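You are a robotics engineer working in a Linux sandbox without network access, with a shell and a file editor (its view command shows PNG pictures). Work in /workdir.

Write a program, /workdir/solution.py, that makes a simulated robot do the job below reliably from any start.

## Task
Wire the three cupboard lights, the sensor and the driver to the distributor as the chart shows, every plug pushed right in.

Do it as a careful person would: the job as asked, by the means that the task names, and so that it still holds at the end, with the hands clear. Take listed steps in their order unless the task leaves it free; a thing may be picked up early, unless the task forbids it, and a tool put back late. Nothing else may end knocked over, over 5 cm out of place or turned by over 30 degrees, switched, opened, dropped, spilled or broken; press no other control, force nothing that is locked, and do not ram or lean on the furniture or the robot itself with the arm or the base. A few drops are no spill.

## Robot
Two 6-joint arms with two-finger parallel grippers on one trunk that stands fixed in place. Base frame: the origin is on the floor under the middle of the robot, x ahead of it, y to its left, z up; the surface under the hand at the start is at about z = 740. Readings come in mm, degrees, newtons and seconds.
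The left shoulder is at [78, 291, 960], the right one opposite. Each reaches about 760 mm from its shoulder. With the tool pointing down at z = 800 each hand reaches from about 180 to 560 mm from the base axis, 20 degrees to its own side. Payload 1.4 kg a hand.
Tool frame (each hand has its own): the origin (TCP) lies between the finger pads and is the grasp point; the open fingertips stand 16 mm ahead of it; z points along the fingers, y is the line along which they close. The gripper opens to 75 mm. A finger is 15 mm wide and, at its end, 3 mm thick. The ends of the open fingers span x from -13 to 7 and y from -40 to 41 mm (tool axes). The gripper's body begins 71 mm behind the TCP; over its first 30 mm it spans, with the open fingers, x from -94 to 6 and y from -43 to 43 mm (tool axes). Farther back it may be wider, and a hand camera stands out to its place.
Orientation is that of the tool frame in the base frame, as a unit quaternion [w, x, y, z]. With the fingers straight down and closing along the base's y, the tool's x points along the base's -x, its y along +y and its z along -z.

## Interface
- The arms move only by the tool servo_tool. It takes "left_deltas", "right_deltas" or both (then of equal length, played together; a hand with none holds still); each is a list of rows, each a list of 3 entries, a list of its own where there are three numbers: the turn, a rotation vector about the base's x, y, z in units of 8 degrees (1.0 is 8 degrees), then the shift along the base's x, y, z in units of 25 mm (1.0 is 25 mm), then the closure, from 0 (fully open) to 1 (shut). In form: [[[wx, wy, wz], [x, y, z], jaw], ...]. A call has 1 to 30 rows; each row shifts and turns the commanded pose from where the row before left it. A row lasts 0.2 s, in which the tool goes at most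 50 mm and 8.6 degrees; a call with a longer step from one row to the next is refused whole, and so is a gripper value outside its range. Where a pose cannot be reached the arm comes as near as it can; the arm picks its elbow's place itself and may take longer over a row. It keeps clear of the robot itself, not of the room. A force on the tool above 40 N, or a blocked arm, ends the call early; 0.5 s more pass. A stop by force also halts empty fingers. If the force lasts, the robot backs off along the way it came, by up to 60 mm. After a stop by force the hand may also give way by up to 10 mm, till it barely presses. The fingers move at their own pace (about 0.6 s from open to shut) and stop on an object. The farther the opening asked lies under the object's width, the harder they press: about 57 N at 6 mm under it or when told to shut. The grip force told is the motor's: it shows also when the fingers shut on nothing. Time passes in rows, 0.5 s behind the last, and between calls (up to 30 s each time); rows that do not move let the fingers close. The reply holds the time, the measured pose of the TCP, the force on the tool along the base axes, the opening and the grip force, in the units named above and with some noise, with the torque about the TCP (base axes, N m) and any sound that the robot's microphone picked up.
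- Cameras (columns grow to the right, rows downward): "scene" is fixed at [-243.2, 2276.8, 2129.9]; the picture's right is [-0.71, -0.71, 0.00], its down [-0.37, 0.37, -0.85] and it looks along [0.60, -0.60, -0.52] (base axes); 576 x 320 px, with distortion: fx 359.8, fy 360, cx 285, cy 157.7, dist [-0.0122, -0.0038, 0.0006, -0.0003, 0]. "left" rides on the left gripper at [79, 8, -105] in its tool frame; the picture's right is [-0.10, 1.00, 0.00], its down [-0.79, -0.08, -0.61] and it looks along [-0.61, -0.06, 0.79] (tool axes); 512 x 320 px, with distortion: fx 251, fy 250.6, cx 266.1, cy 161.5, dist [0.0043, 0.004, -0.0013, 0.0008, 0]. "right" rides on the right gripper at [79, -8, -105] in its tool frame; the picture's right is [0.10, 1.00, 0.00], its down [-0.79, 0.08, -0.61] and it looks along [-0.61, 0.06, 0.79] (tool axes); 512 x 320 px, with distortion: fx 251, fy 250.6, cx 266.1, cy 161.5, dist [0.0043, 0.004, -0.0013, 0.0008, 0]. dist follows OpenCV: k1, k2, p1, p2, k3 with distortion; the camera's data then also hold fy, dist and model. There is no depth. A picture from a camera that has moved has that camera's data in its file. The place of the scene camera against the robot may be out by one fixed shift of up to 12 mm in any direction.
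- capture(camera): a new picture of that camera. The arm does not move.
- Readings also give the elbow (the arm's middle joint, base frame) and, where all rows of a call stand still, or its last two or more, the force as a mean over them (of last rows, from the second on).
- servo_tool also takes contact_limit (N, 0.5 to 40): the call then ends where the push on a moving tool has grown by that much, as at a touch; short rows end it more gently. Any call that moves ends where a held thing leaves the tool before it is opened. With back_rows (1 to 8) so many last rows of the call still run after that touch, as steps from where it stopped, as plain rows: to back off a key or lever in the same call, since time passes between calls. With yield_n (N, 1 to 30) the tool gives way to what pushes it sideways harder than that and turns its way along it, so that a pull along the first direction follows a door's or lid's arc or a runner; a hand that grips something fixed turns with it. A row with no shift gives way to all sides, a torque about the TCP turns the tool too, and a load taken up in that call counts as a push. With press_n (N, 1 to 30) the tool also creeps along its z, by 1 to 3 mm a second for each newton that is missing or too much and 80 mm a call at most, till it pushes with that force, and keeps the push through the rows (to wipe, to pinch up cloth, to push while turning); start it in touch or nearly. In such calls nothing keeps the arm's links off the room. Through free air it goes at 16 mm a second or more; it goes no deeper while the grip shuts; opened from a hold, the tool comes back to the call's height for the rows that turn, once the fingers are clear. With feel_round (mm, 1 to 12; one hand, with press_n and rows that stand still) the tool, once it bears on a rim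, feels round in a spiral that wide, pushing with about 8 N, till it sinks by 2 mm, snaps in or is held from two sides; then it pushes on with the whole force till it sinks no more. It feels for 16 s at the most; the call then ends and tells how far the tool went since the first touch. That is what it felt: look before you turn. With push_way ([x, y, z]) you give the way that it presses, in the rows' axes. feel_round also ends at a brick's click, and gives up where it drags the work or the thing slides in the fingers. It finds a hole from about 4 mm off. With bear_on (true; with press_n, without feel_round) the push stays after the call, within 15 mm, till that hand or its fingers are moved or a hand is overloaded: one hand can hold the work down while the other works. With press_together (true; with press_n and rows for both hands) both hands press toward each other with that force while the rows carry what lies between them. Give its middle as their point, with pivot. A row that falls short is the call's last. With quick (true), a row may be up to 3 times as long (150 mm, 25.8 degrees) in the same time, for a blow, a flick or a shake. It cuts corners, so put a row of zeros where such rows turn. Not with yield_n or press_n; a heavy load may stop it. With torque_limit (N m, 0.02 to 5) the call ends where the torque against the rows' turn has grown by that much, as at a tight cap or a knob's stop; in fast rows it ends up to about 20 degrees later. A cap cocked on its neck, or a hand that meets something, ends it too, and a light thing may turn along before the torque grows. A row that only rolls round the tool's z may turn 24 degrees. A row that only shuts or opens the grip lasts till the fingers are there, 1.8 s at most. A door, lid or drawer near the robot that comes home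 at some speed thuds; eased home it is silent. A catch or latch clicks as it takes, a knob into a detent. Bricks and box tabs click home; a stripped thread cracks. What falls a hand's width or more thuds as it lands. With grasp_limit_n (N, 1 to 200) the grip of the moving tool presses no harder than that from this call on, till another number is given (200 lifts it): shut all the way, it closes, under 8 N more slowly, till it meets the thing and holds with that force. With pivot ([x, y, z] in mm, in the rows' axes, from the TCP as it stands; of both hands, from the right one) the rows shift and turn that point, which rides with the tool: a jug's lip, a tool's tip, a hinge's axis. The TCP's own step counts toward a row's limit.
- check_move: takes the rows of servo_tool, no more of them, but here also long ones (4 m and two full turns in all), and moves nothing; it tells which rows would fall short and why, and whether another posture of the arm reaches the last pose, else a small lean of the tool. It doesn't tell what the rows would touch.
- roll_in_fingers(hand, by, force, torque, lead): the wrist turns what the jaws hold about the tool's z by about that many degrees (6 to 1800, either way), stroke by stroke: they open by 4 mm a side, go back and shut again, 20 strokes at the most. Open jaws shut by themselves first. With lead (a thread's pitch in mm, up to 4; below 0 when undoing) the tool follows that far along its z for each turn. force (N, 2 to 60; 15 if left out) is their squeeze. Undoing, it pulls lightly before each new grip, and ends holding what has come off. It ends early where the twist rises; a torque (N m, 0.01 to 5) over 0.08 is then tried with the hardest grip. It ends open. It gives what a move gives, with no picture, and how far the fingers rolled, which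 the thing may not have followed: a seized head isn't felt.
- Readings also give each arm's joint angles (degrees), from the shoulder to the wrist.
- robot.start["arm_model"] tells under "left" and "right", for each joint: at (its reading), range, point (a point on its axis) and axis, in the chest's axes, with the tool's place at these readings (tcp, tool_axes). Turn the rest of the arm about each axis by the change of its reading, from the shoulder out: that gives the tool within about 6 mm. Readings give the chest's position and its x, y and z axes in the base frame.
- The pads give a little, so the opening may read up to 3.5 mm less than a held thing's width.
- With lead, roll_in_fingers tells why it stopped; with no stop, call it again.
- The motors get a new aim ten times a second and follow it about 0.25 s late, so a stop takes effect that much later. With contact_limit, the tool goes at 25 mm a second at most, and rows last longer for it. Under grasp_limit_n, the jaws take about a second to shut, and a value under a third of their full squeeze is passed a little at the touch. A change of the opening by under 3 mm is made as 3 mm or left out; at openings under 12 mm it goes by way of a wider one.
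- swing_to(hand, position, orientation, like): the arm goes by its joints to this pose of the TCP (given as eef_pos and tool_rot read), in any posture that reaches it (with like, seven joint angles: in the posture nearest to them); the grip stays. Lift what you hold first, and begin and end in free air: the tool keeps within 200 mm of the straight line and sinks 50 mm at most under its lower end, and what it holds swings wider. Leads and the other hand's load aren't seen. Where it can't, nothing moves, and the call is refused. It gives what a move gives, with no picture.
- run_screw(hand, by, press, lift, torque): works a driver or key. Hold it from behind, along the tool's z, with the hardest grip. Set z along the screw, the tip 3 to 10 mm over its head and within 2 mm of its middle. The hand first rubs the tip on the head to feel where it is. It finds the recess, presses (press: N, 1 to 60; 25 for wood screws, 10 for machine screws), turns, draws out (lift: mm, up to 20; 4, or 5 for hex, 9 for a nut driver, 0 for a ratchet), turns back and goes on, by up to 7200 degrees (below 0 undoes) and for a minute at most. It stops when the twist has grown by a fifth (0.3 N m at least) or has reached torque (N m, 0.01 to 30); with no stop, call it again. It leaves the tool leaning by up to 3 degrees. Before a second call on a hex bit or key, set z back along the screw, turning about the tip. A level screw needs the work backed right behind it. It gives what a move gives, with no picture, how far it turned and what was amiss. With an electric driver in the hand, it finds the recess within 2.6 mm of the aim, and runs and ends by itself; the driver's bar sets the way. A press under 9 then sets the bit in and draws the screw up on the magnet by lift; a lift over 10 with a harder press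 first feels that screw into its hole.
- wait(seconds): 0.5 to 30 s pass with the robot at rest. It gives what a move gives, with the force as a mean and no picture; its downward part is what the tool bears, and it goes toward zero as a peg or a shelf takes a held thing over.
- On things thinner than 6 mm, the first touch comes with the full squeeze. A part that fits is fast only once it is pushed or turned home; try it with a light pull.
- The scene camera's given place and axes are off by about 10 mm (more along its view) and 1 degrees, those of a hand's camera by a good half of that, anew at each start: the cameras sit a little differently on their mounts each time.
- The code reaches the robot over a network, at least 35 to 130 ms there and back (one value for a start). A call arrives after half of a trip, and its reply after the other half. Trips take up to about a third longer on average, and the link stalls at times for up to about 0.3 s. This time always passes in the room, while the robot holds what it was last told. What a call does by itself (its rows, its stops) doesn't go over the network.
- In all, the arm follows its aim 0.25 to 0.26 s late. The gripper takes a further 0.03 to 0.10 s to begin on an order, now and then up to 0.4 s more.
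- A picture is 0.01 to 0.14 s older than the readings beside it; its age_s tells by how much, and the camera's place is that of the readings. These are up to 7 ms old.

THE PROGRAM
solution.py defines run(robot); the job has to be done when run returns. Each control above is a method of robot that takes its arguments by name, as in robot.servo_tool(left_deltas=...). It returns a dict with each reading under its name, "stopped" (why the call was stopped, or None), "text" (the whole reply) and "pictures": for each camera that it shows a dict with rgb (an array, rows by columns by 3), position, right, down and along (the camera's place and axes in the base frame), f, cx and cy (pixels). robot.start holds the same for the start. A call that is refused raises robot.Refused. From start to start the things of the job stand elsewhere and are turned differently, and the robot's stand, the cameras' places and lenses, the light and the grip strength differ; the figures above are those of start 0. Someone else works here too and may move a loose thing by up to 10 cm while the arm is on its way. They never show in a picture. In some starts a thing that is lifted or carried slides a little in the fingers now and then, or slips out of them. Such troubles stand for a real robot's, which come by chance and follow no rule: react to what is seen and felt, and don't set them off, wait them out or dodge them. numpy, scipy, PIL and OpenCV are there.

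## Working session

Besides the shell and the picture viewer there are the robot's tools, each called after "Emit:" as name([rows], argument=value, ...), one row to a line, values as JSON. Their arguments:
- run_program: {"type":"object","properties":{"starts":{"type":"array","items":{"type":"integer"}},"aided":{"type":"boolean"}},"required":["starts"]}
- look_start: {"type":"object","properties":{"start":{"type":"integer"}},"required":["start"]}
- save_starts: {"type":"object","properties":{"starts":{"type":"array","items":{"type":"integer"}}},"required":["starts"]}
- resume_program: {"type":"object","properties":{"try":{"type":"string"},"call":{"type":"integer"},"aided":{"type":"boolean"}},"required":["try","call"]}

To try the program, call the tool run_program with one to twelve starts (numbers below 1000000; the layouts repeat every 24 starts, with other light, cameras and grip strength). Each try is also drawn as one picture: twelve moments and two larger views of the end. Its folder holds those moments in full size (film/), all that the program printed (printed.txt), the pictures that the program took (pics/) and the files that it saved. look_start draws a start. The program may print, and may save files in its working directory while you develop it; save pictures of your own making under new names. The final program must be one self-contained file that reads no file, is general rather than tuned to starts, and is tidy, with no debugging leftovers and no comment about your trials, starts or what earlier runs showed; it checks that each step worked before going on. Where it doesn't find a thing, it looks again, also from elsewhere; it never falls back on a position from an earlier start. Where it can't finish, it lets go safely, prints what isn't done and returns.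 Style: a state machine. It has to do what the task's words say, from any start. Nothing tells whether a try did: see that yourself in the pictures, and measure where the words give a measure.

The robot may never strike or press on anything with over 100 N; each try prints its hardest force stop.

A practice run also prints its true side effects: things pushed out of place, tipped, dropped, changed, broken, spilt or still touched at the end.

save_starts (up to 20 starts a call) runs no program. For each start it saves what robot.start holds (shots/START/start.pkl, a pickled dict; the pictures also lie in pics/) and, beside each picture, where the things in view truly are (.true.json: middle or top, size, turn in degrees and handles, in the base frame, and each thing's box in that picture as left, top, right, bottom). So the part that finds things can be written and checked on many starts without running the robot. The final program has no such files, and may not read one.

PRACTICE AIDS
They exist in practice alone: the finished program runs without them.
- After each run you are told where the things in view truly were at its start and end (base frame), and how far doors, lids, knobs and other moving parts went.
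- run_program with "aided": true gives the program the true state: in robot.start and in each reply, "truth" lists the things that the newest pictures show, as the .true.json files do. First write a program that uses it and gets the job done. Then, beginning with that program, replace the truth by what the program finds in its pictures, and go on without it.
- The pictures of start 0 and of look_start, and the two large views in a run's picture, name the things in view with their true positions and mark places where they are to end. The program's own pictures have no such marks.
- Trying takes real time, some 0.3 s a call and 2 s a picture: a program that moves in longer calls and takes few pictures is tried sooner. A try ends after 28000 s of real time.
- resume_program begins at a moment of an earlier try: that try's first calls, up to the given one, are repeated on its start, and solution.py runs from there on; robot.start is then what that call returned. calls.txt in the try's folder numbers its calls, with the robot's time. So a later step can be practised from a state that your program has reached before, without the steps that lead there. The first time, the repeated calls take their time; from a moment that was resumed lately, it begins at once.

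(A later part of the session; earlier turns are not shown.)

```bash
cd /workdir && cat src/h_plans.py src/i_wiring.py
```

```text
# ----------------------------------------------------------------------------------------------------------------
# Plans: how to take a plug, and where to lay it down first if no hand can bring it to its socket as it lies
# ----------------------------------------------------------------------------------------------------------------

OPEN_GAP = 22.0
CROWDED = -48.0  # a plug nearer to the boxes than this would end under other plugs
# Where the fingertips may take a plug: how far along it, how high over the table, how wide open, at what cost.
Hold = collections.namedtuple("Hold", "along height gap cost")
BODY_HOLDS = (Hold(-3.0, 3.0, OPEN_GAP, 0.0), Hold(-7.0, 4.8, OPEN_GAP, 0.6), Hold(2.0, 4.8, OPEN_GAP, 0.8))
CABLE_HOLD = Hold(-35.0, 0.7, 15.0, 4.0)
CAMERA_BOX = np.array(list(itertools.product((63.0, 95.0), (-26.0, 26.0), (-121.0, -89.0))))


@functools.lru_cache(maxsize=None)
def hand_points(gap):
    """Points all over the fingers, the gripper's body and the camera, in the tool frame."""
    return np.array([a + part * (b - a) for piece in finger_slices(gap) + [CAMERA_BOX]
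                     for a, b in itertools.combinations(piece, 2) for part in (0.0, 0.15, 0.35, 0.65, 1.0)])


def seat(board, colour, left, height=SOCKET_HEIGHT, out=0.0, roll=0.0):
    """A plug in line with a socket, so far out of it."""
    return Plug(colour, board.place(-HALF_LENGTH - out, left, height), frame(board.heading, 0.0, roll))


class Grip:
    """A way to hold a plug: the pose of an arm's tool in the plug's frame."""

    def __init__(self, arm, tcp, tool, hold):
        self.arm, self.tcp, self.tool, self.hold = arm, tcp, tool, hold
        self.wedged = False

    @classmethod
    def astride(cls, arm, tool, hold, side=0.0):
        """The grip with the fingertips on both sides of a lying plug."""
        tips = np.array([(x, y * hold.gap, FINGERTIP[2]) for x in (FINGER[0][1], FINGER_BACK) for y in (-0.5, 0.5)]) @ tool.T
        return cls(arm, vec(hold.along, side, hold.height - HALF_WIDTH) - vec(tips.mean(0)[:2], tips[:, 2].min()), tool, hold)

    def closed(self, tcp, tool, plug):
        """The grip that comes of shutting the fingers in this pose, which centre and straighten the plug."""
        ahead = plug.axes[:, 0] @ tool * [1, 0, 1]
        ahead, side = ahead / norm(ahead), vec(0, np.sign(self.tool[1, 1]), 0)
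        axes = np.array([ahead, side, np.cross(ahead, side)])
        return Grip(self.arm, axes @ ((tcp - plug.centre) @ tool * [1, 0, 1]), axes, self.hold)

    def is_holding(self):
        """Whether the fingers stand as far apart as the thing that they are to hold is thick."""
        return 1.0 < self.arm.gap < 9.0 if self.hold is CABLE_HOLD else 10.5 < self.arm.gap < 13.6

    def check(self):
        if not self.is_holding():
            raise Trouble("the plug has slipped out")

    def pose(self, plug):
        return plug.place(*self.tcp), plug.axes @ self.tool

    def point(self, along):
        """A point on the plug's axis in the tool frame."""
        return (vec(along, 0, 0) - self.tcp) @ self.tool

    def below(self, plug):
        """The plug in the hand as it would lie on the table straight below."""
        tcp, tool = self.arm.true_pose()
        return Plug(plug.colour, vec((tcp + tool @ self.point(0.0))[:2], TABLE + HALF_WIDTH),
                    frame(heading_of(tool @ self.tool[0])), plug.fit, plug.surety)


class Plan:
    """Take a plug with a grip, then lay it down as goal shows or, with no goal, plug it in leaning by roll."""

    def __init__(self, cost, grip, roll=0.0, goal=None):
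        self.cost, self.grip, self.roll, self.goal = cost, grip, roll, goal

    def __bool__(self):
        return bool(self.cost < math.inf)


def cheapest(plans):
    return min(plans, key=lambda plan: plan.cost, default=Plan(math.inf, None))


def distance(points, plug, below=0.0):
    """How near these points come to a plug, or to the space that reaches so far below it."""
    along, left, up = ((points - plug.centre) @ plug.axes).T
    return np.maximum.reduce([along - HALF_LENGTH - 2.0, -along - HALF_LENGTH - 5.0, np.abs(left) - HALF_WIDTH,
                              up - HALF_WIDTH, -up - HALF_WIDTH - below]).min()


class Planner:
    """Finds plans for one plug among the other plugs, loose and seated. It shuns the holds that have failed."""

    def __init__(self, arms, board, plug, socket, loose, seated, failures):
        self.arms, self.board, self.plug, self.socket = arms, board, plug, socket
        self.loose, self.seated = loose, seated
        self.costs = {hold: hold.cost + 2.5 * failures[hold.cost] for hold in (*BODY_HOLDS, CABLE_HOLD)}
        self.entries = {hold: list(self.ways_in(hold)) for hold in BODY_HOLDS}

    def strain(self, grip, plug):
        """A cost for holding a plug in this pose; infinite where the arm or the room does not allow it."""
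        tcp, tool = grip.pose(plug)
        local = hand_points(round(grip.hold.gap))
        points = tcp + local @ tool.T
        margin = 0.04 * (FINGERTIP[2] - local[:, 2]) - (1.5 if grip.wedged else 0.0)
        if (self.board.clearance(points) < margin).any() or any(distance(points, p, 35.0) < 1.5 for p in self.seated):
            return math.inf
        room = grip.arm.room(tcp, tool)
        if room < 1.5:
            return math.inf
        return 4.0 / room + sum(np.interp(distance(points, other), (0.0, 2.0, 5.0), (15.0, 2.5, 0.0)) for other in self.loose)

    def ways_in(self, hold):
        """The grips, with the hand's lean, in which an arm can push the plug into its socket."""
        for arm, tilt in itertools.product(self.arms, (30, 22, 38)):
            grip = Grip.astride(arm, tool_axes(0.0, tilt), hold)
            for roll in (0, -12, 12, -24, 24):
                cost = max(self.strain(grip, seat(self.board, self.plug.colour, self.socket, out=out, roll=roll))
                           for out in (0.0, 35.0))
                if cost < math.inf:
                    yield Plan(cost + abs(roll) / 10.0 + abs(tilt - 30) / 20.0, grip, roll)
                if cost < 1.2:
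                    break

    def direct(self, plug, holds=BODY_HOLDS):
        """The best plan that takes a plug from this pose straight to the socket."""
        return cheapest(Plan(way.cost + self.costs[hold] + self.strain(way.grip, plug), way.grip, way.roll)
                        for hold in holds for way in self.entries[hold])

    def grips(self):
        """The grips that can lift the plug, whichever way round, as plans without a goal."""
        for (hold, cost), arm, spin in itertools.product(self.costs.items(), self.arms, (0, 180)):
            for tilt, roll in itertools.product((10, -10, 30, 42), (0, -14, 14)):
                grip = Grip.astride(arm, tool_axes(spin, tilt, roll), hold)
                yield Plan(cost + abs(tilt - 10) / 30.0 + abs(roll) / 10.0 + self.strain(grip, self.plug), grip)
            grip = hold is not CABLE_HOLD and self.wedge(arm, spin, hold)
            if grip:
                yield Plan(cost + 2.0 + self.strain(grip, self.plug), grip)

    def wedge(self, arm, spin, hold):
        """For a plug that lies along the plate: the grip with one finger sliding down the plate's front."""
        board, plug = self.board, self.plug
        way = math.copysign(90.0, wrap(plug.heading + spin - board.heading))
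        ahead, left = board.local(plug.place(hold.along))[:2]
        if ahead < -38.0 or abs(wrap(plug.heading + spin - board.heading - way)) > 35.0:
            return None
        gap = max(OPEN_GAP, PLATE[0] - ahead + HALF_WIDTH + 4.0)
        tool = plug.axes.T @ tool_axes(board.heading + way, 0.0, -math.copysign(14.0, way))
        along, side = ((board.place(PLATE[0] - FINGER[0][2] - 0.485 * gap, left) - plug.centre) @ plug.axes)[:2]
        grip = Grip.astride(arm, tool, Hold(along, 1.2, gap, hold.cost), side)
        grip.wedged = True
        return grip

    def places(self, scan, anchor, taut, stow):
        """Poses to lay the plug down in, each with a cost for the cable's bend, its pull and what lies there.

        To stow the plug is to lay it before its own socket, where other leads will pass it by.
        """
        board, plug = self.board, self.plug
        grid = board.plan(0.0, TABLE_LEFT, TABLE + 3.0, (130, 475), 2.0)
        clutter = np.clip(scan.picture(grid)[0].max(2) - 0.25, 0.0, 1.0)
        footprint = np.meshgrid(np.arange(-24.0, 30.0, 3.0), np.arange(-18.0, 19.0, 3.0))
        needed = wrap(board.heading - plug.heading)
        for angle in [0.0, *np.copysign(np.arange(20.0, abs(needed) + 10.0, 15.0), needed)]:
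            chord = 110.0 * np.sinc(angle / 360.0)
            natural = plug.centre - 110.0 * level(plug.heading) + chord * level(plug.heading + angle / 2)
            middle = board.place(-75.0, self.socket, plug.centre[2]) if stow else natural
            for shift in itertools.product(np.arange(-7, 8) * (12.0 if stow else 20.0), repeat=2):
                goal = Plug(plug.colour, middle + board.axes @ vec(shift, 0.0), frame(plug.heading + angle))
                local = board.local(goal.centre)
                stretch = -math.inf if anchor is None else norm(goal.place(-HALF_LENGTH - TAIL - 25.0) - anchor) + 25.0
                stretch -= CABLE[plug.colour]
                if local[0] < CROWDED - 20.0 and on_table(local, 45.0) and not (taut and stretch > -25.0):
                    rows, columns = grid.cell(goal.place(*footprint))
                    bend = abs(needed - angle) / 25.0 + abs(shift[1]) / 25.0 if stow else abs(angle) / 60.0
                    yield (norm(shift) / 40.0 + bend + max(stretch, 0.0) / 60.0 + 40.0 * lookup(clutter, columns, rows).mean()
                           + 5.0 * any(norm(other.centre - goal.centre) < 45.0 for other in self.loose)), goal

    def detour(self, plans, places):
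        """A plan that lays the plug where it can go on to its socket, or else on the way to such a place."""
        plans = sorted(filter(None, plans), key=lambda plan: plan.cost)
        plans = [plan for arm, way in itertools.product(self.arms, (-1, 1)) for plan in
                 [each for each in plans if each.grip.arm is arm and way * each.grip.tool[1, 1] > 0][:3]]
        closed = [plan.grip.closed(*plan.grip.pose(self.plug), self.plug) for plan in plans]

        def carry(cost, goal):
            return cheapest(Plan(cost + plan.cost + self.strain(grip, goal), plan.grip, goal=goal)
                            for plan, grip in zip(plans, closed))

        best, least = cheapest([]), cheapest(plans).cost
        places = sorted(places, key=lambda place: place[0])
        for cost, goal in places:
            if cost + least >= best.cost - 1.0:
                break
            plan = carry(cost, goal)
            if plan.cost < best.cost:
                spring = math.copysign(5.0 + abs(wrap(goal.heading - self.plug.heading)) / 6.0, wrap(goal.heading - self.board.heading))
                plan.cost += max(self.direct(Plug(goal.colour, goal.centre, frame(goal.heading + angle)), BODY_HOLDS[:1]).cost
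                                 for angle in (0.0, spring))
                best = cheapest([best, plan])
        if best:
            return best
        stage = self.board.place(-110.0, self.socket)
        places = [(0.3 * cost + norm(goal.centre - stage) / 40.0 + abs(wrap(goal.heading - self.board.heading)) / 20.0, goal)
                  for cost, goal in places if norm(goal.centre - self.plug.centre) > 30.0]
        return next(filter(None, (carry(*place) for place in sorted(places, key=lambda place: place[0]))), best)
# ----------------------------------------------------------------------------------------------------------------
# The wiring: which plugs belong to one lead, and which socket each of them is to go to
# ----------------------------------------------------------------------------------------------------------------

LEAST_FIT = {WHITE: 0.85, BLACK: 0.55, RED: 0.8}


class End:
    """One end of a lead: its plug as last seen, or the socket that it sits in."""

    def __init__(self, colour):
        self.colour, self.plug, self.socket = colour, None, None
        self.in_sight, self.handled, self.failures = False, 0, collections.Counter()

    def see(self, plug):
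        """Takes a new sighting of the plug, weighing its direction against the one that was known."""
        if self.plug and norm(self.plug.centre - plug.centre) < 30.0:
            plug.surety += 0.6 * self.plug.surety * (plug.axes[:, 0] @ self.plug.axes[:, 0])
        self.plug, self.in_sight = plug if plug.surety >= 0 else plug.reversed(), True


def pairings(items):
    """All ways to split the items into pairs."""
    if not items:
        yield []
    for k in range(1, len(items)):
        for rest in pairings(items[1:k] + items[k + 1:]):
            yield [(items[0], items[k])] + rest


class Wiring:
    """What is known of the five leads."""

    def __init__(self, board, chart):
        self.board = board
        self.circuits = [(lamp, TERMINALS[chart[lamp]]) for lamp in LAMPS]
        self.ends = [End(colour) for colour in [WHITE] * 6 + [BLACK] * 2 + [RED]]
        self.misfit = np.full((6, 6), 0.5 * WORST_MISFIT)

    def loose(self, colour=None):
        return [end for end in self.ends if end.socket is None and colour in (None, end.colour)]

    def seated(self):
        return [seat(self.board, end.colour, end.socket) for end in self.ends if end.socket is not None]

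    def check_seats(self, scan):
        """Counts a plug as loose again if a scan shows its socket empty."""
        for end in self.ends:
            if end.socket is not None and scan.tail(seat(self.board, end.colour, end.socket)) < -0.25:
                print(f"A {end.colour} plug has come out of its socket.")
                note("OUT", end.socket)  #DBG
                end.plug, end.socket = Plug(end.colour, self.board.place(-60.0, end.socket, TABLE), np.eye(3)), None

    def update(self, scan):
        """Recognises the loose plugs in a new scan and follows the white cables between them."""
        self.check_seats(scan)
        for colour in COLOURS:
            ends = self.loose(colour)
            found = [plug for plug in scan.plugs(colour) if plug.fit > LEAST_FIT[colour]] if ends else []
            note("scan", colour, len(ends), [(self.board.local(p.centre)[:2].round().tolist(), round(p.heading), round(float(p.fit), 1), round(float(p.surety), 1)) for p in found[:len(ends) + 1]])  #DBG
            found = found[:len(ends)]
            moved = [[math.sqrt(norm(end.plug.centre - plug.centre) + 0.5 * min(abs(wrap(end.plug.heading - plug.heading)), 60.0))
                      if end.plug else 9.0 for plug in found] for end in ends]
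            for end in ends:
                end.in_sight = False
            for row, column in zip(*optimize.linear_sum_assignment(np.reshape(moved, (len(ends), len(found))))):
                ends[row].see(found[column])
        seen = [k for k, end in enumerate(self.ends[:6]) if end.socket is None and end.in_sight]
        if len(seen) > 1:
            self.misfit[np.ix_(seen, seen)] += 0.6 * (scan.misfits([self.ends[k].plug for k in seen])
                                                      - self.misfit[np.ix_(seen, seen)])

    def where(self, end):
        """Where an end is, as (ahead, left)."""
        if end.socket is not None:
            return vec(0.0, end.socket)
        return self.board.local(end.plug.centre)[:2] if end.plug else vec(TABLE_FRONT, 0.0)

    def share_out(self, leads, circuits):
        """Gives each circuit a lead, as lists of (end, socket); empty if the seated ends do not allow it.

        The leads that lie nearer to the board go first, so that none ends under those that are wired before it.
        """
        options = []
        for order, flips in itertools.product(itertools.permutations(leads), itertools.product((1, -1), repeat=len(leads))):
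            shares = [list(zip(lead[::flip], circuit)) for lead, flip, circuit in zip(order, flips, circuits)]
            if all(end.socket in (None, socket) for share in shares for end, socket in share):
                options.append((sum(rank * self.where(end)[0] + (self.where(end)[1] - socket) ** 2 / 5000.0
                                    for rank, share in enumerate(shares) for end, socket in share), shares))
        return min(options, key=lambda option: option[0], default=(math.inf, []))[1]

    def leads(self):
        """Each lead as a list of (end, socket), in the order of work, and how sure a half-wired lead's pairing is."""
        options = []
        for pairs in pairings(list(range(6))):
            shares = self.share_out([[self.ends[k] for k in pair] for pair in pairs], self.circuits)
            if shares:
                options.append((sum(self.misfit[pair] for pair in pairs), shares))
        (cost, leads), *others = sorted(options, key=lambda option: option[0])
        begun = [lead for lead in leads if sum(end.socket is None for end, _ in lead) == 1]
        margin = min((other - cost for other, shares in others if any(lead not in shares for lead in begun)), default=math.inf)
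        leads = leads + self.share_out([self.ends[6:8]], [(SENSOR, TERMINALS["S"])])
        for lead in leads:
            (first, first_socket), (second, second_socket) = lead
            if norm(self.where(second) - (0.0, first_socket)) > norm(self.where(first) - (0.0, second_socket)):
                lead.reverse()
        return leads + [[(self.ends[8], TERMINALS["IN"])]], margin
```

```bash
cd /workdir && cat src/z_job.py dev/hooks.py dev/build.py
```

```text
# ----------------------------------------------------------------------------------------------------------------
# The job
# ----------------------------------------------------------------------------------------------------------------

# Hand poses for the first look round, as (x, y on the arm's own side, z, heading to that side, tilt).
OVERVIEW = ((300, 330, 960, 0, -5), (330, 150, 980, 0, 10), (370, 220, 950, 0, 28), (380, 20, 950, -20, 22),
            (290, 60, 920, -30, 0))
SOCKETS = (*LAMPS, *TERMINALS.values())
LIFT, CARRY = 24.0, 52.0
FLEX = 0.35  # mm that the hand seems to advance for each newton that it pushes with
PROBES = ((0.0, 0.0), (0.0, -2.5), (0.0, 2.5), (2.2, 0.0), (-2.2, 0.0))  # (left, up) from where the socket should be
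STEADY_PUSH, PUSHES = 10.0, (4.0, 7.0, 10.0, 13.0, 16.0, 19.0, 22.0, 25.0)  # N; above the steady one in pulses
SURE_PAIRING = 25.0
DETOUR = 5.0  # a direct plan that costs more than this is weighed against laying the plug down first
MOST_SETBACKS = 5


class State(enum.Enum):
    SURVEY = "find the board and calibrate the arms"
    CHART = "read the chart"
    SCAN = "find the loose plugs"
    CHOOSE = "choose the next plug"
    INSPECT = "look closely at the plug"
    PICK = "pick up the plug"
    LAY = "lay the plug down"
    INSERT = "plug it in"
    VERIFY = "check all sockets"
    RECOVER = "let go and get clear"
    FINISH = "withdraw"
    DONE = "done"


class Job:
    """The state machine: each state's method does its step, checks it and returns the next state."""

    def __init__(self, robot):
        self.rig = Rig(robot)
        self.arms = self.rig.arms
        self.views = [View(robot.start["pictures"][arm.hand], arm) for arm in self.arms]
        self.board = self.wiring = self.table = None
        self.end = self.socket = self.anchor = self.plan = self.grip = None
        self.may_insert = self.stow = False
        self.setbacks = self.doubts = 0

    def run(self):
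        state = State.SURVEY
        while state is not State.DONE:
            note("==", state.name)  #DBG
            try:
                state = getattr(self, state.name.lower())()
            except Trouble as trouble:
                print(f"Could not {state.value}: {trouble}.")
                note("TROUBLE", state.name, trouble)  #DBG
                self.setbacks += 1
                state = (State.DONE if state is State.FINISH else State.FINISH if self.setbacks > MOST_SETBACKS + 2
                         else State.RECOVER)
        self.report()

    def report(self):
        if not self.wiring:
            print("Not done: nothing is wired.")
        elif self.wiring.loose():
            print("Not done: these plugs are not in:", ", ".join(end.colour for end in self.wiring.loose()) + ".")
        else:
            print("Done: all nine plugs are in.")

    # Looking

    def behold(self, ahead, left, height, swing, tilt, distance, arms=None):
        """A view of a place in the board's frame, by the arm on that side if it can, or None."""
        point = self.board.place(ahead, left, height)
        arms = arms or sorted(self.arms, key=lambda arm: -arm.side * point[1])
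        return self.rig.behold(arms, point, self.board.heading + swing, tilt, distance)

    def vary(self, spread):
        """An offset that differs after each setback, so that a second look comes from elsewhere."""
        return spread * math.sin(2.4 * self.setbacks)

    def look_round(self, arm):
        """Views of the table with open fingers, from which the camera's mount is found."""
        arm.set_gap(FULL_GAP)
        views = []
        for x, y, z, heading, tilt in OVERVIEW:
            self.rig.reach(arm, vec(x + self.vary(20.0), arm.side * (y + self.vary(40.0)), z),
                           tool_axes(arm.side * heading + self.vary(12.0), tilt))
            views.append(self.rig.look(arm))
        groups = [views] + [list(group) for group in itertools.combinations(views, 2)]
        if arm.eye is arm.told_eye and not any(find_mount(arm, group) for group in groups):
            raise Trouble(f"the {arm.hand} fingertips do not stand out in the pictures")
        return views

    def survey(self):
        views = self.views[:2] + [view for arm in self.arms for view in self.look_round(arm)]
        survey = Survey(self.arms)
        for view in views:
            view.update()
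            survey.add(view)
        survey.fit()
        self.board, likeness = Board.find(views)
        note("board", self.board.origin, self.board.heading, likeness)  #DBG
        if likeness < 0.4:
            raise Trouble("the board is not in sight")
        for arm in self.arms[::-1]:
            arm.set_gap(0.0)
            sights = [(-65, left, SOCKET_HEIGHT, 0, 30, 183) for left in (260, 130, 0, -100)]
            sights += [(-120, -50, TABLE, -85, 20, 235), (-100, 80, TABLE, -50, 20, 235), (-95, 285, TABLE, 45, 20, 235),
                       (-120, 380, TABLE, 80, 20, 235), (-190, 300, TABLE, 0, 0, 235), (-150, 80, TABLE, 0, 0, 235)]
            for ahead, left, height, swing, tilt, distance in sights:
                view = self.behold(ahead, 30.0 + arm.side * left, height, arm.side * swing, tilt, distance, [arm])
                if view:
                    views.append(view)
                    survey.add(view)
        agreeing = survey.fit()
        sighted = self.board.refine(views, SOCKETS)
        note("survey", agreeing, sighted, *[arm.model for arm in self.arms])  #DBG
        if min(agreeing) < 150 or sighted < 8:
            raise Trouble("too few marks and sockets are seen")
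        self.views = views
        return State.CHART

    def chart(self):
        readings = []
        for arm in self.arms:
            arm.set_gap(FULL_GAP)
        for left, swing, tilt, distance in ((220, 0, 52, 450), (205, 10, 58, 400), (240, -10, 55, 420), (220, 20, 50, 470)):
            view = self.behold(195.0, left + self.vary(40.0), TABLE + 110.0, swing + self.vary(8.0), tilt, distance)
            reading = view and read_chart(view, self.board, self.views)
            note("chart", reading)  #DBG
            if reading and reading in readings:
                self.wiring = Wiring(self.board, reading)
                return State.SCAN
            readings.append(reading)
        raise Trouble("no two readings agree")

    def scan(self):
        spots = [(-65, 370), (-180, 370), (-180, 160), (-65, 160), (-65, -50), (-180, -50), (-180, -260), (-65, -260)]
        for arm in self.arms:
            arm.set_gap(0.0)
        views = [self.behold(ahead + self.vary(15.0), left + self.vary(35.0), TABLE, self.vary(15.0), 0.0, 235.0)
                 for ahead, left in (spots[::-1] if self.arms[0] in self.rig.parked else spots)]
        self.table = Scan([view for view in views if view], self.board)
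        self.wiring.update(self.table)
        return State.CHOOSE

    # Deciding

    def choose(self):
        if not self.wiring.loose():
            return State.VERIFY
        leads, margin = self.wiring.leads()
        note("margin", margin, self.wiring.misfit[np.triu_indices(6, 1)].round())  #DBG
        if margin < SURE_PAIRING and self.doubts < 3:
            self.doubts += 1
            raise Trouble("it is not clear which white plugs share a lead")
        work = [(end, socket, lead) for lead in leads for end, socket in lead if end.socket is None]
        current = work[0][2]
        low, high = sorted((current[0][1], current[-1][1]))
        looped = [end for end, socket, _ in work if end.colour not in (WHITE, current[0][0].colour) and low < socket < high]
        astray = [(end, socket, lead) for end, socket, lead in work if end.in_sight and end.handled < 2 and
                  (self.is_crowded(end) or end in looped and abs(self.wiring.where(end)[1] - socket) > 70.0)]
        self.end, self.socket, lead = astray[-1] if astray else work[0]
        self.may_insert, self.stow = lead is current and len(astray) < 2, self.end in looped
        if not self.end.in_sight:
            raise Trouble(f"a {self.end.colour} plug is not in sight")
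        other = next((end for end, _ in lead if end is not self.end), None)
        if other is None or other.socket is not None:
            self.anchor = self.board.place(-45.0, other.socket if other else DRIVER, TABLE), True
        else:
            self.anchor = other.plug.place(-HALF_LENGTH - TAIL) if other.in_sight else None, False
        self.make_plan()
        return State.INSPECT

    def is_crowded(self, end):
        ahead, left = self.wiring.where(end)
        return ahead > CROWDED and PLATE[1] - 10.0 < left < PLATE[2]

    def planner(self, plug):
        others = [end.plug for end in self.wiring.loose() if end is not self.end and end.in_sight]
        return Planner(self.arms, self.board, plug, self.socket, others, self.wiring.seated(), self.end.failures)

    def make_plan(self, sure=True):
        end, planner = self.end, self.planner(self.end.plug)
        self.plan = cheapest([planner.direct(end.plug)] if self.may_insert and sure else [])
        if self.plan.cost > DETOUR:
            detour = planner.detour(planner.grips(), planner.places(self.table, *self.anchor, self.stow))
            self.plan = detour if detour.cost + 1.0 < self.plan.cost else self.plan
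        if not self.plan:
            raise Trouble(f"no hand can take the {end.colour} plug")
        p, g = self.plan, self.plan.grip  #DBG
        note("plan", end.colour, self.board.local(end.plug.centre)[:2].round(), round(end.plug.heading), "to", self.socket, g.arm.hand, "cost", round(p.cost, 1), "z", g.tool[:, 2], "rev" * int(g.tool[1, 1] < 0), "wedge" * g.wedged, "along", round(g.hold.along), "roll", p.roll, "goal", p.goal and (self.board.local(p.goal.centre)[:2].round().tolist(), round(p.goal.heading)))  #DBG

    def inspect(self):
        end, grip = self.end, self.plan.grip
        grip.arm.set_gap(grip.hold.gap)
        view = self.rig.behold([grip.arm], end.plug.centre, heading_of(grip.pose(end.plug)[1][:, 1]) - 90.0, 3.0, 205.0)
        if view:
            near = [plug for plug in Scan([view], self.board).plugs(end.colour, end.plug.centre, 45.0)
                    if plug.fit > 0.8 * LEAST_FIT[end.colour] and norm(plug.centre - end.plug.centre) < 30.0]
            note("inspect", [((p.centre - end.plug.centre) @ end.plug.axes, round(wrap(p.heading - end.plug.heading), 1), round(float(p.fit), 2), round(float(p.surety), 2)) for p in near])  #DBG
            if not near:
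                raise Trouble(f"the {end.colour} plug is not where it was")
            end.see(min(near, key=lambda plug: norm(plug.centre - end.plug.centre) - 10.0 * plug.fit))
            self.make_plan(sure=end.plug.surety > 0.6 or end.handled > 2)
        return State.PICK

    # Handling

    def pick(self):
        rig, end, grip = self.rig, self.end, self.plan.grip
        arm, plug, ahead = grip.arm, end.plug, self.board.axes[:, 0]
        tcp, tool = grip.pose(plug)
        end.failures[grip.hold.cost] += 1
        arm.set_gap(grip.hold.gap)
        over = tcp + (9.0 * UP - 3.0 * ahead if grip.wedged else 13.0 * UP)
        rig.reach(arm, over + 6.0 * UP, tool)
        rig.move(arm, (over, tool), speed=5.0)
        rig.settle(arm, over, tool, (1.8, 1.0, 1.2 if grip.wedged else 2.5), plug.axes)
        if grip.wedged:
            rig.move(arm, (over + 6.0 * ahead, tool), speed=2.0)
            tcp = tcp + 1.5 * ahead
        rig.move(arm, (tcp, tool), speed=3.5)
        note("down", (arm.true_pose()[0] - tcp) @ plug.axes, arm.force)  #DBG
        if arm.true_pose()[0][2] > tcp[2] + 6.0:
            raise Trouble("something lies under the fingers")
        rig.settle(arm, tcp, tool, (3.0, 3.0, 0.9), plug.axes, nudges=2)
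        rig.grip(arm, 0.0)
        at, rot = arm.true_pose()
        note("shut", (at - tcp) @ plug.axes, np.degrees(rotvec_of(rot @ tool.T)), arm.gap, arm.force)  #DBG
        if not grip.is_holding():
            raise Trouble("the fingers did not close on the plug alone")
        self.grip = grip.closed(at, rot, plug)
        self.lift()
        end.failures.clear()
        end.handled += 1
        return State.LAY if self.plan.goal else State.INSERT

    def lift(self):
        """Raises the held plug, drawing it back from under whatever may lie on its nose and away from the board."""
        arm, plug = self.grip.arm, self.grip.below(self.end.plug)
        at, rot = arm.true_pose()
        shift = -18.0 * level(plug.heading)
        shift -= max(0.0, self.board.local(plug.centre + shift)[0] + 35.0) * self.board.axes[:, 0]
        self.rig.move(arm, (at + 0.2 * shift + 7.0 * UP, rot), (at + shift + LIFT * UP, rot), speed=9.0)
        self.grip.check()

    def put_down(self, grip, goal):
        arm = grip.arm
        tcp, tool = grip.pose(goal)
        at, rot = arm.true_pose()
        over = tcp + LIFT * UP - 25.0 * level(goal.heading)
        rise = min(norm(over - at) / 4.0, CARRY - LIFT) * UP
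        self.rig.move(arm, (at + rise, rot), (over + rise, tool), (over, tool), speed=20.0)
        grip.check()
        self.rig.move(arm, (tcp + 6.0 * UP, tool), (tcp - 0.5 * UP, tool), speed=6.0)
        self.end.plug = grip.below(self.end.plug)
        self.let_go(arm)

    def let_go(self, arm):
        self.grip = None
        self.rig.grip(arm, max(arm.gap, OPEN_GAP))
        at, rot = arm.true_pose()
        self.rig.move(arm, (at + LIFT * UP, rot), speed=9.0)

    def lay(self):
        self.put_down(self.grip, self.plan.goal)
        return State.CHOOSE if self.may_insert else State.SCAN

    def line_up(self, out, left=0.0, up=0.0):
        """The hand's pose with the held plug so far out of its socket, and so far off the socket's axis."""
        return self.grip.pose(seat(self.board, self.end.colour, self.socket + left, SOCKET_HEIGHT + up, out, self.plan.roll))

    def insert(self):
        rig, arm, pin = self.rig, self.grip.arm, PIN[self.end.colour]
        at, rot = arm.true_pose()
        rig.move(arm, (at + (CARRY - LIFT) * UP, rot), self.line_up(60.0, 26.0 * arm.side, 28.0), speed=24.0)
        rig.move(arm, self.line_up(32.0, 26.0 * arm.side, 16.0), speed=12.0)
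        self.grip.check()
        offset = self.socket_offset(rig.look(arm))
        rig.move(arm, self.line_up(pin + 16.0, offset[0], 12.0), self.line_up(pin + 8.0, *offset), speed=10.0)
        for probe in PROBES:
            rig.move(arm, self.line_up(pin + 2.5, *(offset + probe)), speed=3.0)
            if self.way_left(offset)[0] < pin - 1.5:
                break
            rig.settle(arm, *self.line_up(pin + 2.5, *(offset + probe)), (1.8, 0.5, 0.5), self.board.axes,
                       self.grip.point(HALF_LENGTH + pin), nudges=8)
            self.grip.check()
            note("probe", probe)  #DBG
            if self.push(offset + probe):
                self.end.socket, self.doubts = self.socket, 0
                self.let_go(arm)
                return State.SCAN if self.wiring.loose() else State.VERIFY
        raise Trouble("the plug does not go home")

    def way_left(self, offset, force=0.0):
        """How far the held plug seems to be from home, as (out, left, up), while the hand pushes with this force."""
        (at, rot), (tcp, tool) = self.grip.arm.true_pose(), self.line_up(0.0, *offset)
        tip = self.grip.point(HALF_LENGTH + PIN[self.end.colour])
        return (at + rot @ tip - tcp - tool @ tip) @ self.board.axes * [-1, 1, 1] + [FLEX * force, 0, 0]

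    def socket_offset(self, view):
        """How far (left, up) the open sockets near the plug's own are seen from where they are reckoned to be."""
        filled = [end.socket for end in self.wiring.ends]
        near = [left for left in SOCKETS if left not in filled and abs(left - self.socket) < 100.0]
        sightings = self.board.sightings(view, near, 4.0)
        note("offsets", [(left, (seen - [left, SOCKET_HEIGHT]).round(1)) for left, seen in sightings])  #DBG
        weights = [1.0 / (1.0 + abs(left - self.socket) / 30.0) for left, _ in sightings]
        return sum((weight * (seen - [left, SOCKET_HEIGHT]) for weight, (left, seen) in zip(weights, sightings)),
                   np.zeros(2)) / (0.25 + sum(weights))

    def push(self, offset):
        """Feeds the pin into the socket and pushes ever harder until the plug snaps home. Tells whether it did."""
        rig, arm, pin = self.rig, self.grip.arm, PIN[self.end.colour]
        tcp, tool = self.line_up(0.0, *offset)
        tip, ahead = self.grip.point(HALF_LENGTH + pin), self.board.axes[:, 0]
        rig.heard, outs = "", []
        rig.move(arm, (tcp, tool), speed=2.0)
        note("  fed", self.way_left(offset, 1.5), arm.force)  #DBG
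        for force in PUSHES:
            steady = min(force, STEADY_PUSH)
            aim, peak = [rig.loaded(arm, tool, tip, each * ahead) for each in (steady, force)]
            stopped = rig.ramp(arm, peak, peak, peak, aim, aim, aim) if force > steady else rig.ramp(arm, aim, aim)
            out, *aside = self.way_left(offset, 0.0 if stopped else steady)
            outs.append(out)
            note("  push", force, self.way_left(offset, steady), arm.force, rig.heard)  #DBG
            on_face = force > 5.0 and out > pin + 0.5 or force > 12.0 and out > max(pin - 2.5, outs[0] - 0.5)
            if "snap" in rig.heard or on_face or norm(aside) > 4.0 + steady / 4.0 or (stopped and "force" in stopped):
                break
        rig.ramp(arm, rig.loaded(arm, tool, tip, 0.0 * ahead), pace=4.0)
        note("  eased", self.way_left(offset), arm.force, arm.gap)  #DBG
        return "snap" in rig.heard

    def verify(self):
        for arm in self.arms:
            arm.set_gap(0.0)
        views = [self.behold(-30.0, left, SOCKET_HEIGHT, 0.0, 0.0, 190.0) for left in (-200, -40, 80, 250)]
        self.wiring.check_seats(Scan([view for view in views if view], self.board))
        return State.SCAN if self.wiring.loose() else State.FINISH

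    def recover(self):
        grip, self.grip = self.grip, None
        if grip and grip.is_holding():
            self.lay_aside(grip)
        for arm in self.arms:
            if arm.true_pose()[0][2] < CRUISE:
                self.let_go(arm)
        if self.setbacks > MOST_SETBACKS:
            return State.FINISH
        return State.SCAN if self.wiring else State.CHART if len(self.views) > 2 else State.SURVEY

    def lay_aside(self, grip):
        """Draws the held plug back from the board and lays it on a clear spot."""
        at, rot = grip.arm.true_pose()
        back = min(CROWDED - 15.0 - self.board.local(grip.below(self.end.plug).centre)[0], 0.0)
        self.rig.follow(grip.arm, self.rig.path(grip.arm, [(at + back * self.board.axes[:, 0], rot)], 5.0))
        grip.check()
        planner = self.planner(grip.below(self.end.plug))
        plan = planner.detour([Plan(0.0, grip)], planner.places(self.table, *self.anchor, False))
        self.put_down(grip, plan.goal or planner.plug)

    def finish(self):
        for arm in self.arms:
            self.rig.park(arm)
        return State.DONE


def run(robot):
    Job(robot).run()
# ---- development hooks ----
import pickle as _pk, time as _tm, traceback as _tb, glob as _gl, os as _os
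_LOG = []; _CALLS = []; _T = [0.0]; _T0 = [0.0]; _LIMIT = 1450
def note(*a):
    _LOG.append(f"[{len(_CALLS)} {_T[0]:.0f}s] " + " ".join(str(x) for x in a))
def _history(folder):
    """start and calls of an earlier try, each picture with the name of its file"""
    start, calls = _pk.load(open(f"{folder}/calls.pkl", "rb"))
    files = sorted([f for f in _gl.glob(f"{folder}/pics/*.png") if not _os.path.basename(f).startswith("000_")], key=lambda f: int(_os.path.basename(f).split("_")[0]))
    own = [p for c in calls if not isinstance(c[2], str) for p in c[2]["pictures"].values() if "file" not in p]
    for p, f in zip(own, files[len(files) - len(own):]):
        p["file"] = f
    return start, calls
class _End(BaseException):
    pass
class _Rec:
    def __init__(s, r, resume=None):
        s._r = r; s._old = []
        s.Refused = r.Refused if r else type("Refused", (Exception,), {})
        if resume:
            s.start, s._old = _history(resume[0]); s._old = s._old[:resume[1]]
        else:
            s.start = r.start
    def __getattr__(s, n):
        def f(**k):
            if len(_CALLS) < len(s._old):
                name, kw, c = s._old[len(_CALLS)]
                if name != n or set(kw) != set(k):
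                    note("DIVERGED", name, list(kw), n, list(k)); print(_LOG[-1]); raise _End()
                _CALLS.append((name, kw, c))
                if isinstance(c, str): raise s.Refused(c)
                _T0[0] = c.get("t", _T0[0])
                r = dict(c); r["pictures"] = {h: dict(p, rgb=cv2.imread(p["file"])[:, :, ::-1].copy()) for h, p in c["pictures"].items()}
            elif s._r is None or _T[0] > _T0[0] + _LIMIT:
                raise _End()
            else:
                try:
                    r = getattr(s._r, n)(**k)
                except s._r.Refused as e:
                    _CALLS.append((n, k, str(e))); raise
                c = dict(r); c["pictures"] = {h: {a: b for a, b in p.items() if a != "rgb"} for h, p in r.get("pictures", {}).items()}
                _CALLS.append((n, k, c))
            _T[0] = r.get("t", _T[0])
            if r.get("stopped"): note("  stopped:", r["stopped"][:110])
            return r
        return f
_VIEWS = {}; _JOB = []
_vi = View.__init__
def _view_init(self, *a):
    _vi(self, *a); self.call = len(_CALLS); _VIEWS[len(_CALLS)] = self
    for k in [k for k in _VIEWS if 0 < k < len(_CALLS) - 40 and _VIEWS[k].rgb is not None and _JOB and _JOB[0].wiring and _VIEWS[k] not in _JOB[0].views and not (_JOB[0].table and _VIEWS[k] in _JOB[0].table.views)]:
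        _VIEWS[k].rgb = _VIEWS[k].log = _VIEWS[k]._open = None
View.__init__ = _view_init
_ji = Job.__init__
def _job_init(self, *a):
    _JOB.append(self); _ji(self, *a)
Job.__init__ = _job_init
def _dump_views(path):
    job = _JOB[0]
    _pk.dump(dict(board=job.board and (job.board.origin, job.board.heading), arms={a.hand: dict(model=a.model, eye=a.eye, hand_margin=a.hand_margin) for a in job.arms},
                  views={k: dict({n: x for n, x in v.__dict__.items() if n not in ("rgb", "log", "_open", "arm")}, hand=v.arm.hand) for k, v in _VIEWS.items() if k}), open(path, "wb"))
_run = run
def run(robot):
    np.set_printoptions(precision=2, suppress=True, linewidth=220)
    rec = _Rec(robot, _RESUME)
    try:
        _run(rec)
    except _End:
        note("TIME LIMIT"); print("dev time limit")
    except Exception:
        note(_tb.format_exc()); print(_tb.format_exc()[-600:])
    note("cpu", _tm.process_time()); _dump_views("views.pkl")
    _pk.dump((dict(rec.start), _CALLS), open("calls.pkl", "wb")); open("log.txt", "w").write("\n".join(_LOG) + "\n")
import glob,sys,re
# build.py final | build.py dev [experiment.py|-] [run n]
def source(extra=None,final=False,resume=None):
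    parts=[open(f).read().rstrip('\n')+'\n' for f in sorted(glob.glob('/workdir/src/*.py'))]
    s='\n\n'.join(parts)
    if final: return ''.join(l for l in s.splitlines(True) if not l.rstrip().endswith('#DBG'))
    if extra and extra!='-':
        for e in extra.split(','): s+='\n\n'+open(e).read()
    return s+f'\n\n_RESUME = {resume!r}\n'+open('/workdir/dev/hooks.py').read()
if __name__=='__main__':
    a=sys.argv+[None]*3
    s=source(a[2],a[1]=='final',('/workdir/runs/'+a[3],int(a[4])) if a[3] else None); compile(s,'solution.py','exec'); open('/workdir/solution.py','w').write(s); print(len(s.splitlines()),'lines')
```

```bash
cd /workdir && ls runs | tail -30 && ls dev && ls runs/017_start52 && cat dev/lr.py dev/t15.py dev/t11.py dev/ih2.py dev/ihx.py dev/pic.py dev/lg.sh
```

```text
008_start5
008_start6
008_start8
008_start9
009_start0
010_start0
011_start0
012_start0
013_start0
014_start0
015_start24
015_start29
015_start33
016_start24
016_start26
016_start29
016_start33
017_start48
017_start49
017_start51
017_start52
017_start53
017_start54
017_start55
017_start56
017_start57
017_start58
017_start60
017_start61
018_start49
D0.pkl
D11.pkl
D13.pkl
D14.pkl
D16.pkl
D2.pkl
D20.pkl
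D4.pkl
D5.pkl
D6.pkl
D8.pkl
D9.pkl
IH_016_start24.pkl
IH_016_start26.pkl
IH_016_start29.pkl
IH_017_start49.pkl
IH_017_start52.pkl
IH_017_start53.pkl
IH_017_start54.pkl
IH_017_start56.pkl
IH_017_start57.pkl
IH_017_start60.pkl
IH_017_start61.pkl
an1.py
an2.py
an3.py
build.py
cache.py
cal1.py
exp2.py
exp3.py
exp4.py
exp5.py
exp6.py
exp6a.py
exp7.py
exp8.py
explib.py
fing.py
geo.py
geo2.py
hooks.py
ih.py
ih2.py
ihx.py
kin.py
lag.py
lag2.py
lag3.py
ld.py
lg.sh
lr.py
norun.py
ortho.py
ortho2.py
pic.py
pose0.pkl
pose1.pkl
pose27.pkl
pu.py
reach.py
redo.py
rp.py
sfm.py
sfm2.py
sfm3.py
sfm4.py
sfm5.py
t1.py
t10.py
t11.py
t12.py
t13.py
t14.py
t15.py
t16.py
t2.py
t3.py
t4.py
t5.py
t6.py
t7.py
t8.py
t9.py
tips.py
truth.py
up.py
calls.pkl
calls.txt
film
film.png
log.txt
pics
printed.txt
solution.py
views.pkl
"""lr: R=Run(name): .board .arms .view(call) .groups() of consecutive scans"""
exec(open('/workdir/dev/ld.py').read())
import re
class Run:
    def __init__(s,name):
        s.d='/workdir/runs/'+name; s.name=name; s.start,s.calls=m._history(s.d); s.D=pickle.load(open(s.d+'/views.pkl','rb')); s.board=Board(*s.D['board'])
        s.arms=[Arm(s.start,h) for h in HANDS]
        for a in s.arms: a.__dict__.update(s.D['arms'][a.hand])
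        s.log=open(s.d+'/log.txt').read().splitlines()
    def view(s,k):
        v=View.__new__(View); v.__dict__.update(s.D['views'][k]); v.arm=s.arms[HANDS.index(v.hand)]; v._open=None
        v.rgb=cv2.imread(s.calls[k-1][2]['pictures'][v.hand]['file'])[:,:,::-1].copy(); v.log=np.log(v.rgb.astype(np.float32)+10); return v
    def states(s,name):
        """lists of capture calls within each visit of that state"""
        marks=[(int(l[1:].split()[0]),l.split('== ')[1].strip()) for l in s.log if '] == ' in l]+[(10**6,'')]
        return [g for (a,n),(b,_) in zip(marks,marks[1:]) if n==name and (g:=[k for k in s.D['views'] if a<k<=b])]
def outline(im,v,p,colour,k=1,off=(0,0)):
    pts=np.column_stack(v.project(p.place(*BODY.T))); pts=(pts-off+.5)*k-.5
    for i,j in itertools.combinations(range(8),2):
        if (BODY[i]!=BODY[j]).sum()==1 and (BODY[i,2]>0 or BODY[j,2]>0): cv2.line(im,np.int32(pts[i]*8),np.int32(pts[j]*8),colour,1,cv2.LINE_AA,3)
    a=(np.column_stack(v.project(p.place(np.array([13,13+PIN[p.colour]]))))-off+.5)*k-.5; cv2.line(im,np.int32(a[0]*8),np.int32(a[1]*8),colour,1,cv2.LINE_AA,3)
"""t15.py RUN:scanindex:ahead,left ... : crops of the views of that scan around the place, with white paint"""
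exec(open('/workdir/dev/lr.py').read())
out=[]
for a in sys.argv[1:]:
    n,i,p,*col=a.split(':'); R=Run(n); vs=[R.view(k) for k in R.states('SCAN')[int(i)]]; S=Scan(vs,R.board); col=col[0] if col else WHITE
    c=R.board.place(*map(float,p.split(',')),746.5)
    print(a,[(R.board.local(q.centre)[:2].round().tolist(),round(q.heading),round(float(q.fit),2),round(float(q.surety),2)) for q in S.plugs(col,c,45.)])
    for wgt,v,pa in S.witnesses(col,c)[:2]:
        u,w=v.project(c); u=int(np.clip(u,55,457)); w=int(np.clip(w,35,285))
        for im in (255*(v.rgb/255)**.8, 40+200*np.dstack([pa]*3)):
            im=zoom(im[w-35:w+35,u-55:u+55][::-1,::-1],2.9).clip(0,255).astype('u1'); cv2.putText(im,f'{n[-2:]} {v.call}',(2,12),0,.45,(255,255,0)); out.append(im)
save(out,4,'b')
"""dry: choose() on a recorded scan"""
exec(open('/workdir/dev/lr.py').read())
R=Run(sys.argv[1]); m.note=lambda *a: print(*a)
J=Job.__new__(Job); J.arms=R.arms; J.board=R.board; J.wiring=Wiring(R.board,{297.:'3',213.:'1',-223.:'4'}); J.doubts=0
J.table=Scan([R.view(k) for k in R.states('SCAN')[0]],R.board); J.wiring.update(J.table)
for lead in J.wiring.leads()[0]: print([(J.wiring.where(e).round().tolist(),s) for e,s in lead])
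for i in range(16):
    if J.choose()!=State.INSPECT: break
    if J.plan.goal: J.end.plug=J.plan.goal; J.end.handled+=1
    else: J.end.socket=J.socket
exec(open('/workdir/dev/lr.py').read())
import glob
def samples(pattern='*'):
    for f in sorted(glob.glob(f'/workdir/dev/IH_{pattern}.pkl')):
        R=Run(f.split('IH_')[1][:-4])
        for d in pickle.load(open(f,'rb')):
            v=R.view(d['call']); g=Grip(v.arm,d['tcp'],d['tool'],BODY_HOLDS[0])
            axes=v.tool@g.tool.T; yield R,d,v,g,Plug(d['colour'],v.tcp-axes@g.tcp,axes)
def crop(v,p,k=5,draw=()):
    u,w=map(int,v.project(p.place(-5.0))); off=(u-22,w-28)
    im=zoom(255*(v.rgb[w-28:w+28,u-22:u+22]/255)**.6,k).clip(0,255).astype('u1')
    for q,col in draw:
        for x,z in ((13,6.5),(-13,6.5),(-13,-6.5)):
            for ys in ((-10,-6.5),(6.5,10)):
                a=(np.column_stack(v.project(q.place(np.array([x,x]),np.array(ys),z)))-off+.5)*k-.5; cv2.line(im,np.int32(a[0]*8),np.int32(a[1]*8),col,1,cv2.LINE_AA,3)
    return np.ascontiguousarray(im[::-1,::-1])
if __name__=='__main__':
    out=[]
    for R,d,v,g,p in samples(sys.argv[1]):
        im=crop(v,p,4,[(p,(255,255,0))]); cv2.putText(im,f"{R.name[-2:]} {d['call']}",(2,12),0,.45,(255,255,0)); out.append(im)
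    save(out[:32],8,'b')
"""ihx.py run... : replays runs with their own code; pickles the in-hand views with their grips to dev/IH_run.pkl"""
import sys,types,os,pickle,numpy as np
for run in sys.argv[1:]:
    d='/workdir/runs/'+run; src=open(d+'/solution.py').read(); src=src[:src.index('# ---- development hooks')]+open('/workdir/dev/hooks.py').read()
    m=types.ModuleType('sol'); exec(compile(src,'old','exec'),m.__dict__); m.print=lambda *a:None
    out=[]; so=m.Job.socket_offset
    def hook(self,view,*a):
        out.append(dict(call=len(m._CALLS),colour=self.end.colour,socket=self.socket,tcp=self.grip.tcp,tool=self.grip.tool,rgb=view.rgb.copy()))
        return so(self,view,*a)
    m.Job.socket_offset=hook
    try: m._run(m._Rec(None,(d,10**6)))
    except m._End: print('ended early',len(m._CALLS))
    pickle.dump(out,open(f'/workdir/dev/IH_{run}.pkl','wb')); print(run,len(out))
"""pic.py run scale cols call[@x0,y0,x1,y1]... : pictures taken at these calls (log numbering), turned upright"""
import sys,pickle,glob,os,cv2,numpy as np
run='/workdir/runs/'+sys.argv[1]; k=float(sys.argv[2]); cols=int(sys.argv[3])
start,calls=pickle.load(open(f'{run}/calls.pkl','rb'))
files=sorted([f for f in glob.glob(f'{run}/pics/*.png') if not os.path.basename(f).startswith('000_')],key=lambda f:int(os.path.basename(f).split('_')[0]))
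own=[(i,p) for i,c in enumerate(calls,1) if not isinstance(c[2],str) for p in c[2]['pictures'].values()]
new=[p for i,p in own if 'file' not in p]
for p,f in zip(new,files[len(files)-len(new):]): p['file']=f
F={i:p['file'] for i,p in own}; ims=[]
for a in sys.argv[4:]:
    n,_,box=a.partition('@')
    ns=[i for i in F if int(n.split('-')[0])<=i<=int(n.split('-')[1])] if '-' in n else [max(i for i in F if i<=int(n))]
    for n in ns:
        im=cv2.imread(F[n])[::-1,::-1]
        if box: x0,y0,x1,y1=map(int,box.split(',')); im=im[y0:y1,x0:x1]
        im=cv2.resize(np.ascontiguousarray(im),None,fx=k,fy=k,interpolation=cv2.INTER_CUBIC)
        if os.environ.get('G'): im=np.uint8(255*(im/255.)**float(os.environ['G']))
        cv2.putText(im,str(n),(3,14),0,.5,(0,255,255),1); ims.append(im)
h=max(i.shape[0] for i in ims)+2; w=max(i.shape[1] for i in ims)+2; M=np.zeros((h*-(-len(ims)//cols),w*cols,3),'u1')
for j,i in enumerate(ims): M[j//cols*h:j//cols*h+i.shape[0],j%cols*w:j%cols*w+i.shape[1]]=i
cv2.imwrite('/workdir/view/a.png',M)
#!/bin/bash
# lg.sh run from_call [width]
awk -F'[][ ]' -v n=$2 '!/^\[/ || $2>=n' /workdir/runs/$1/log.txt | grep -v '   settle' | cut -c1-${3:-260}
```

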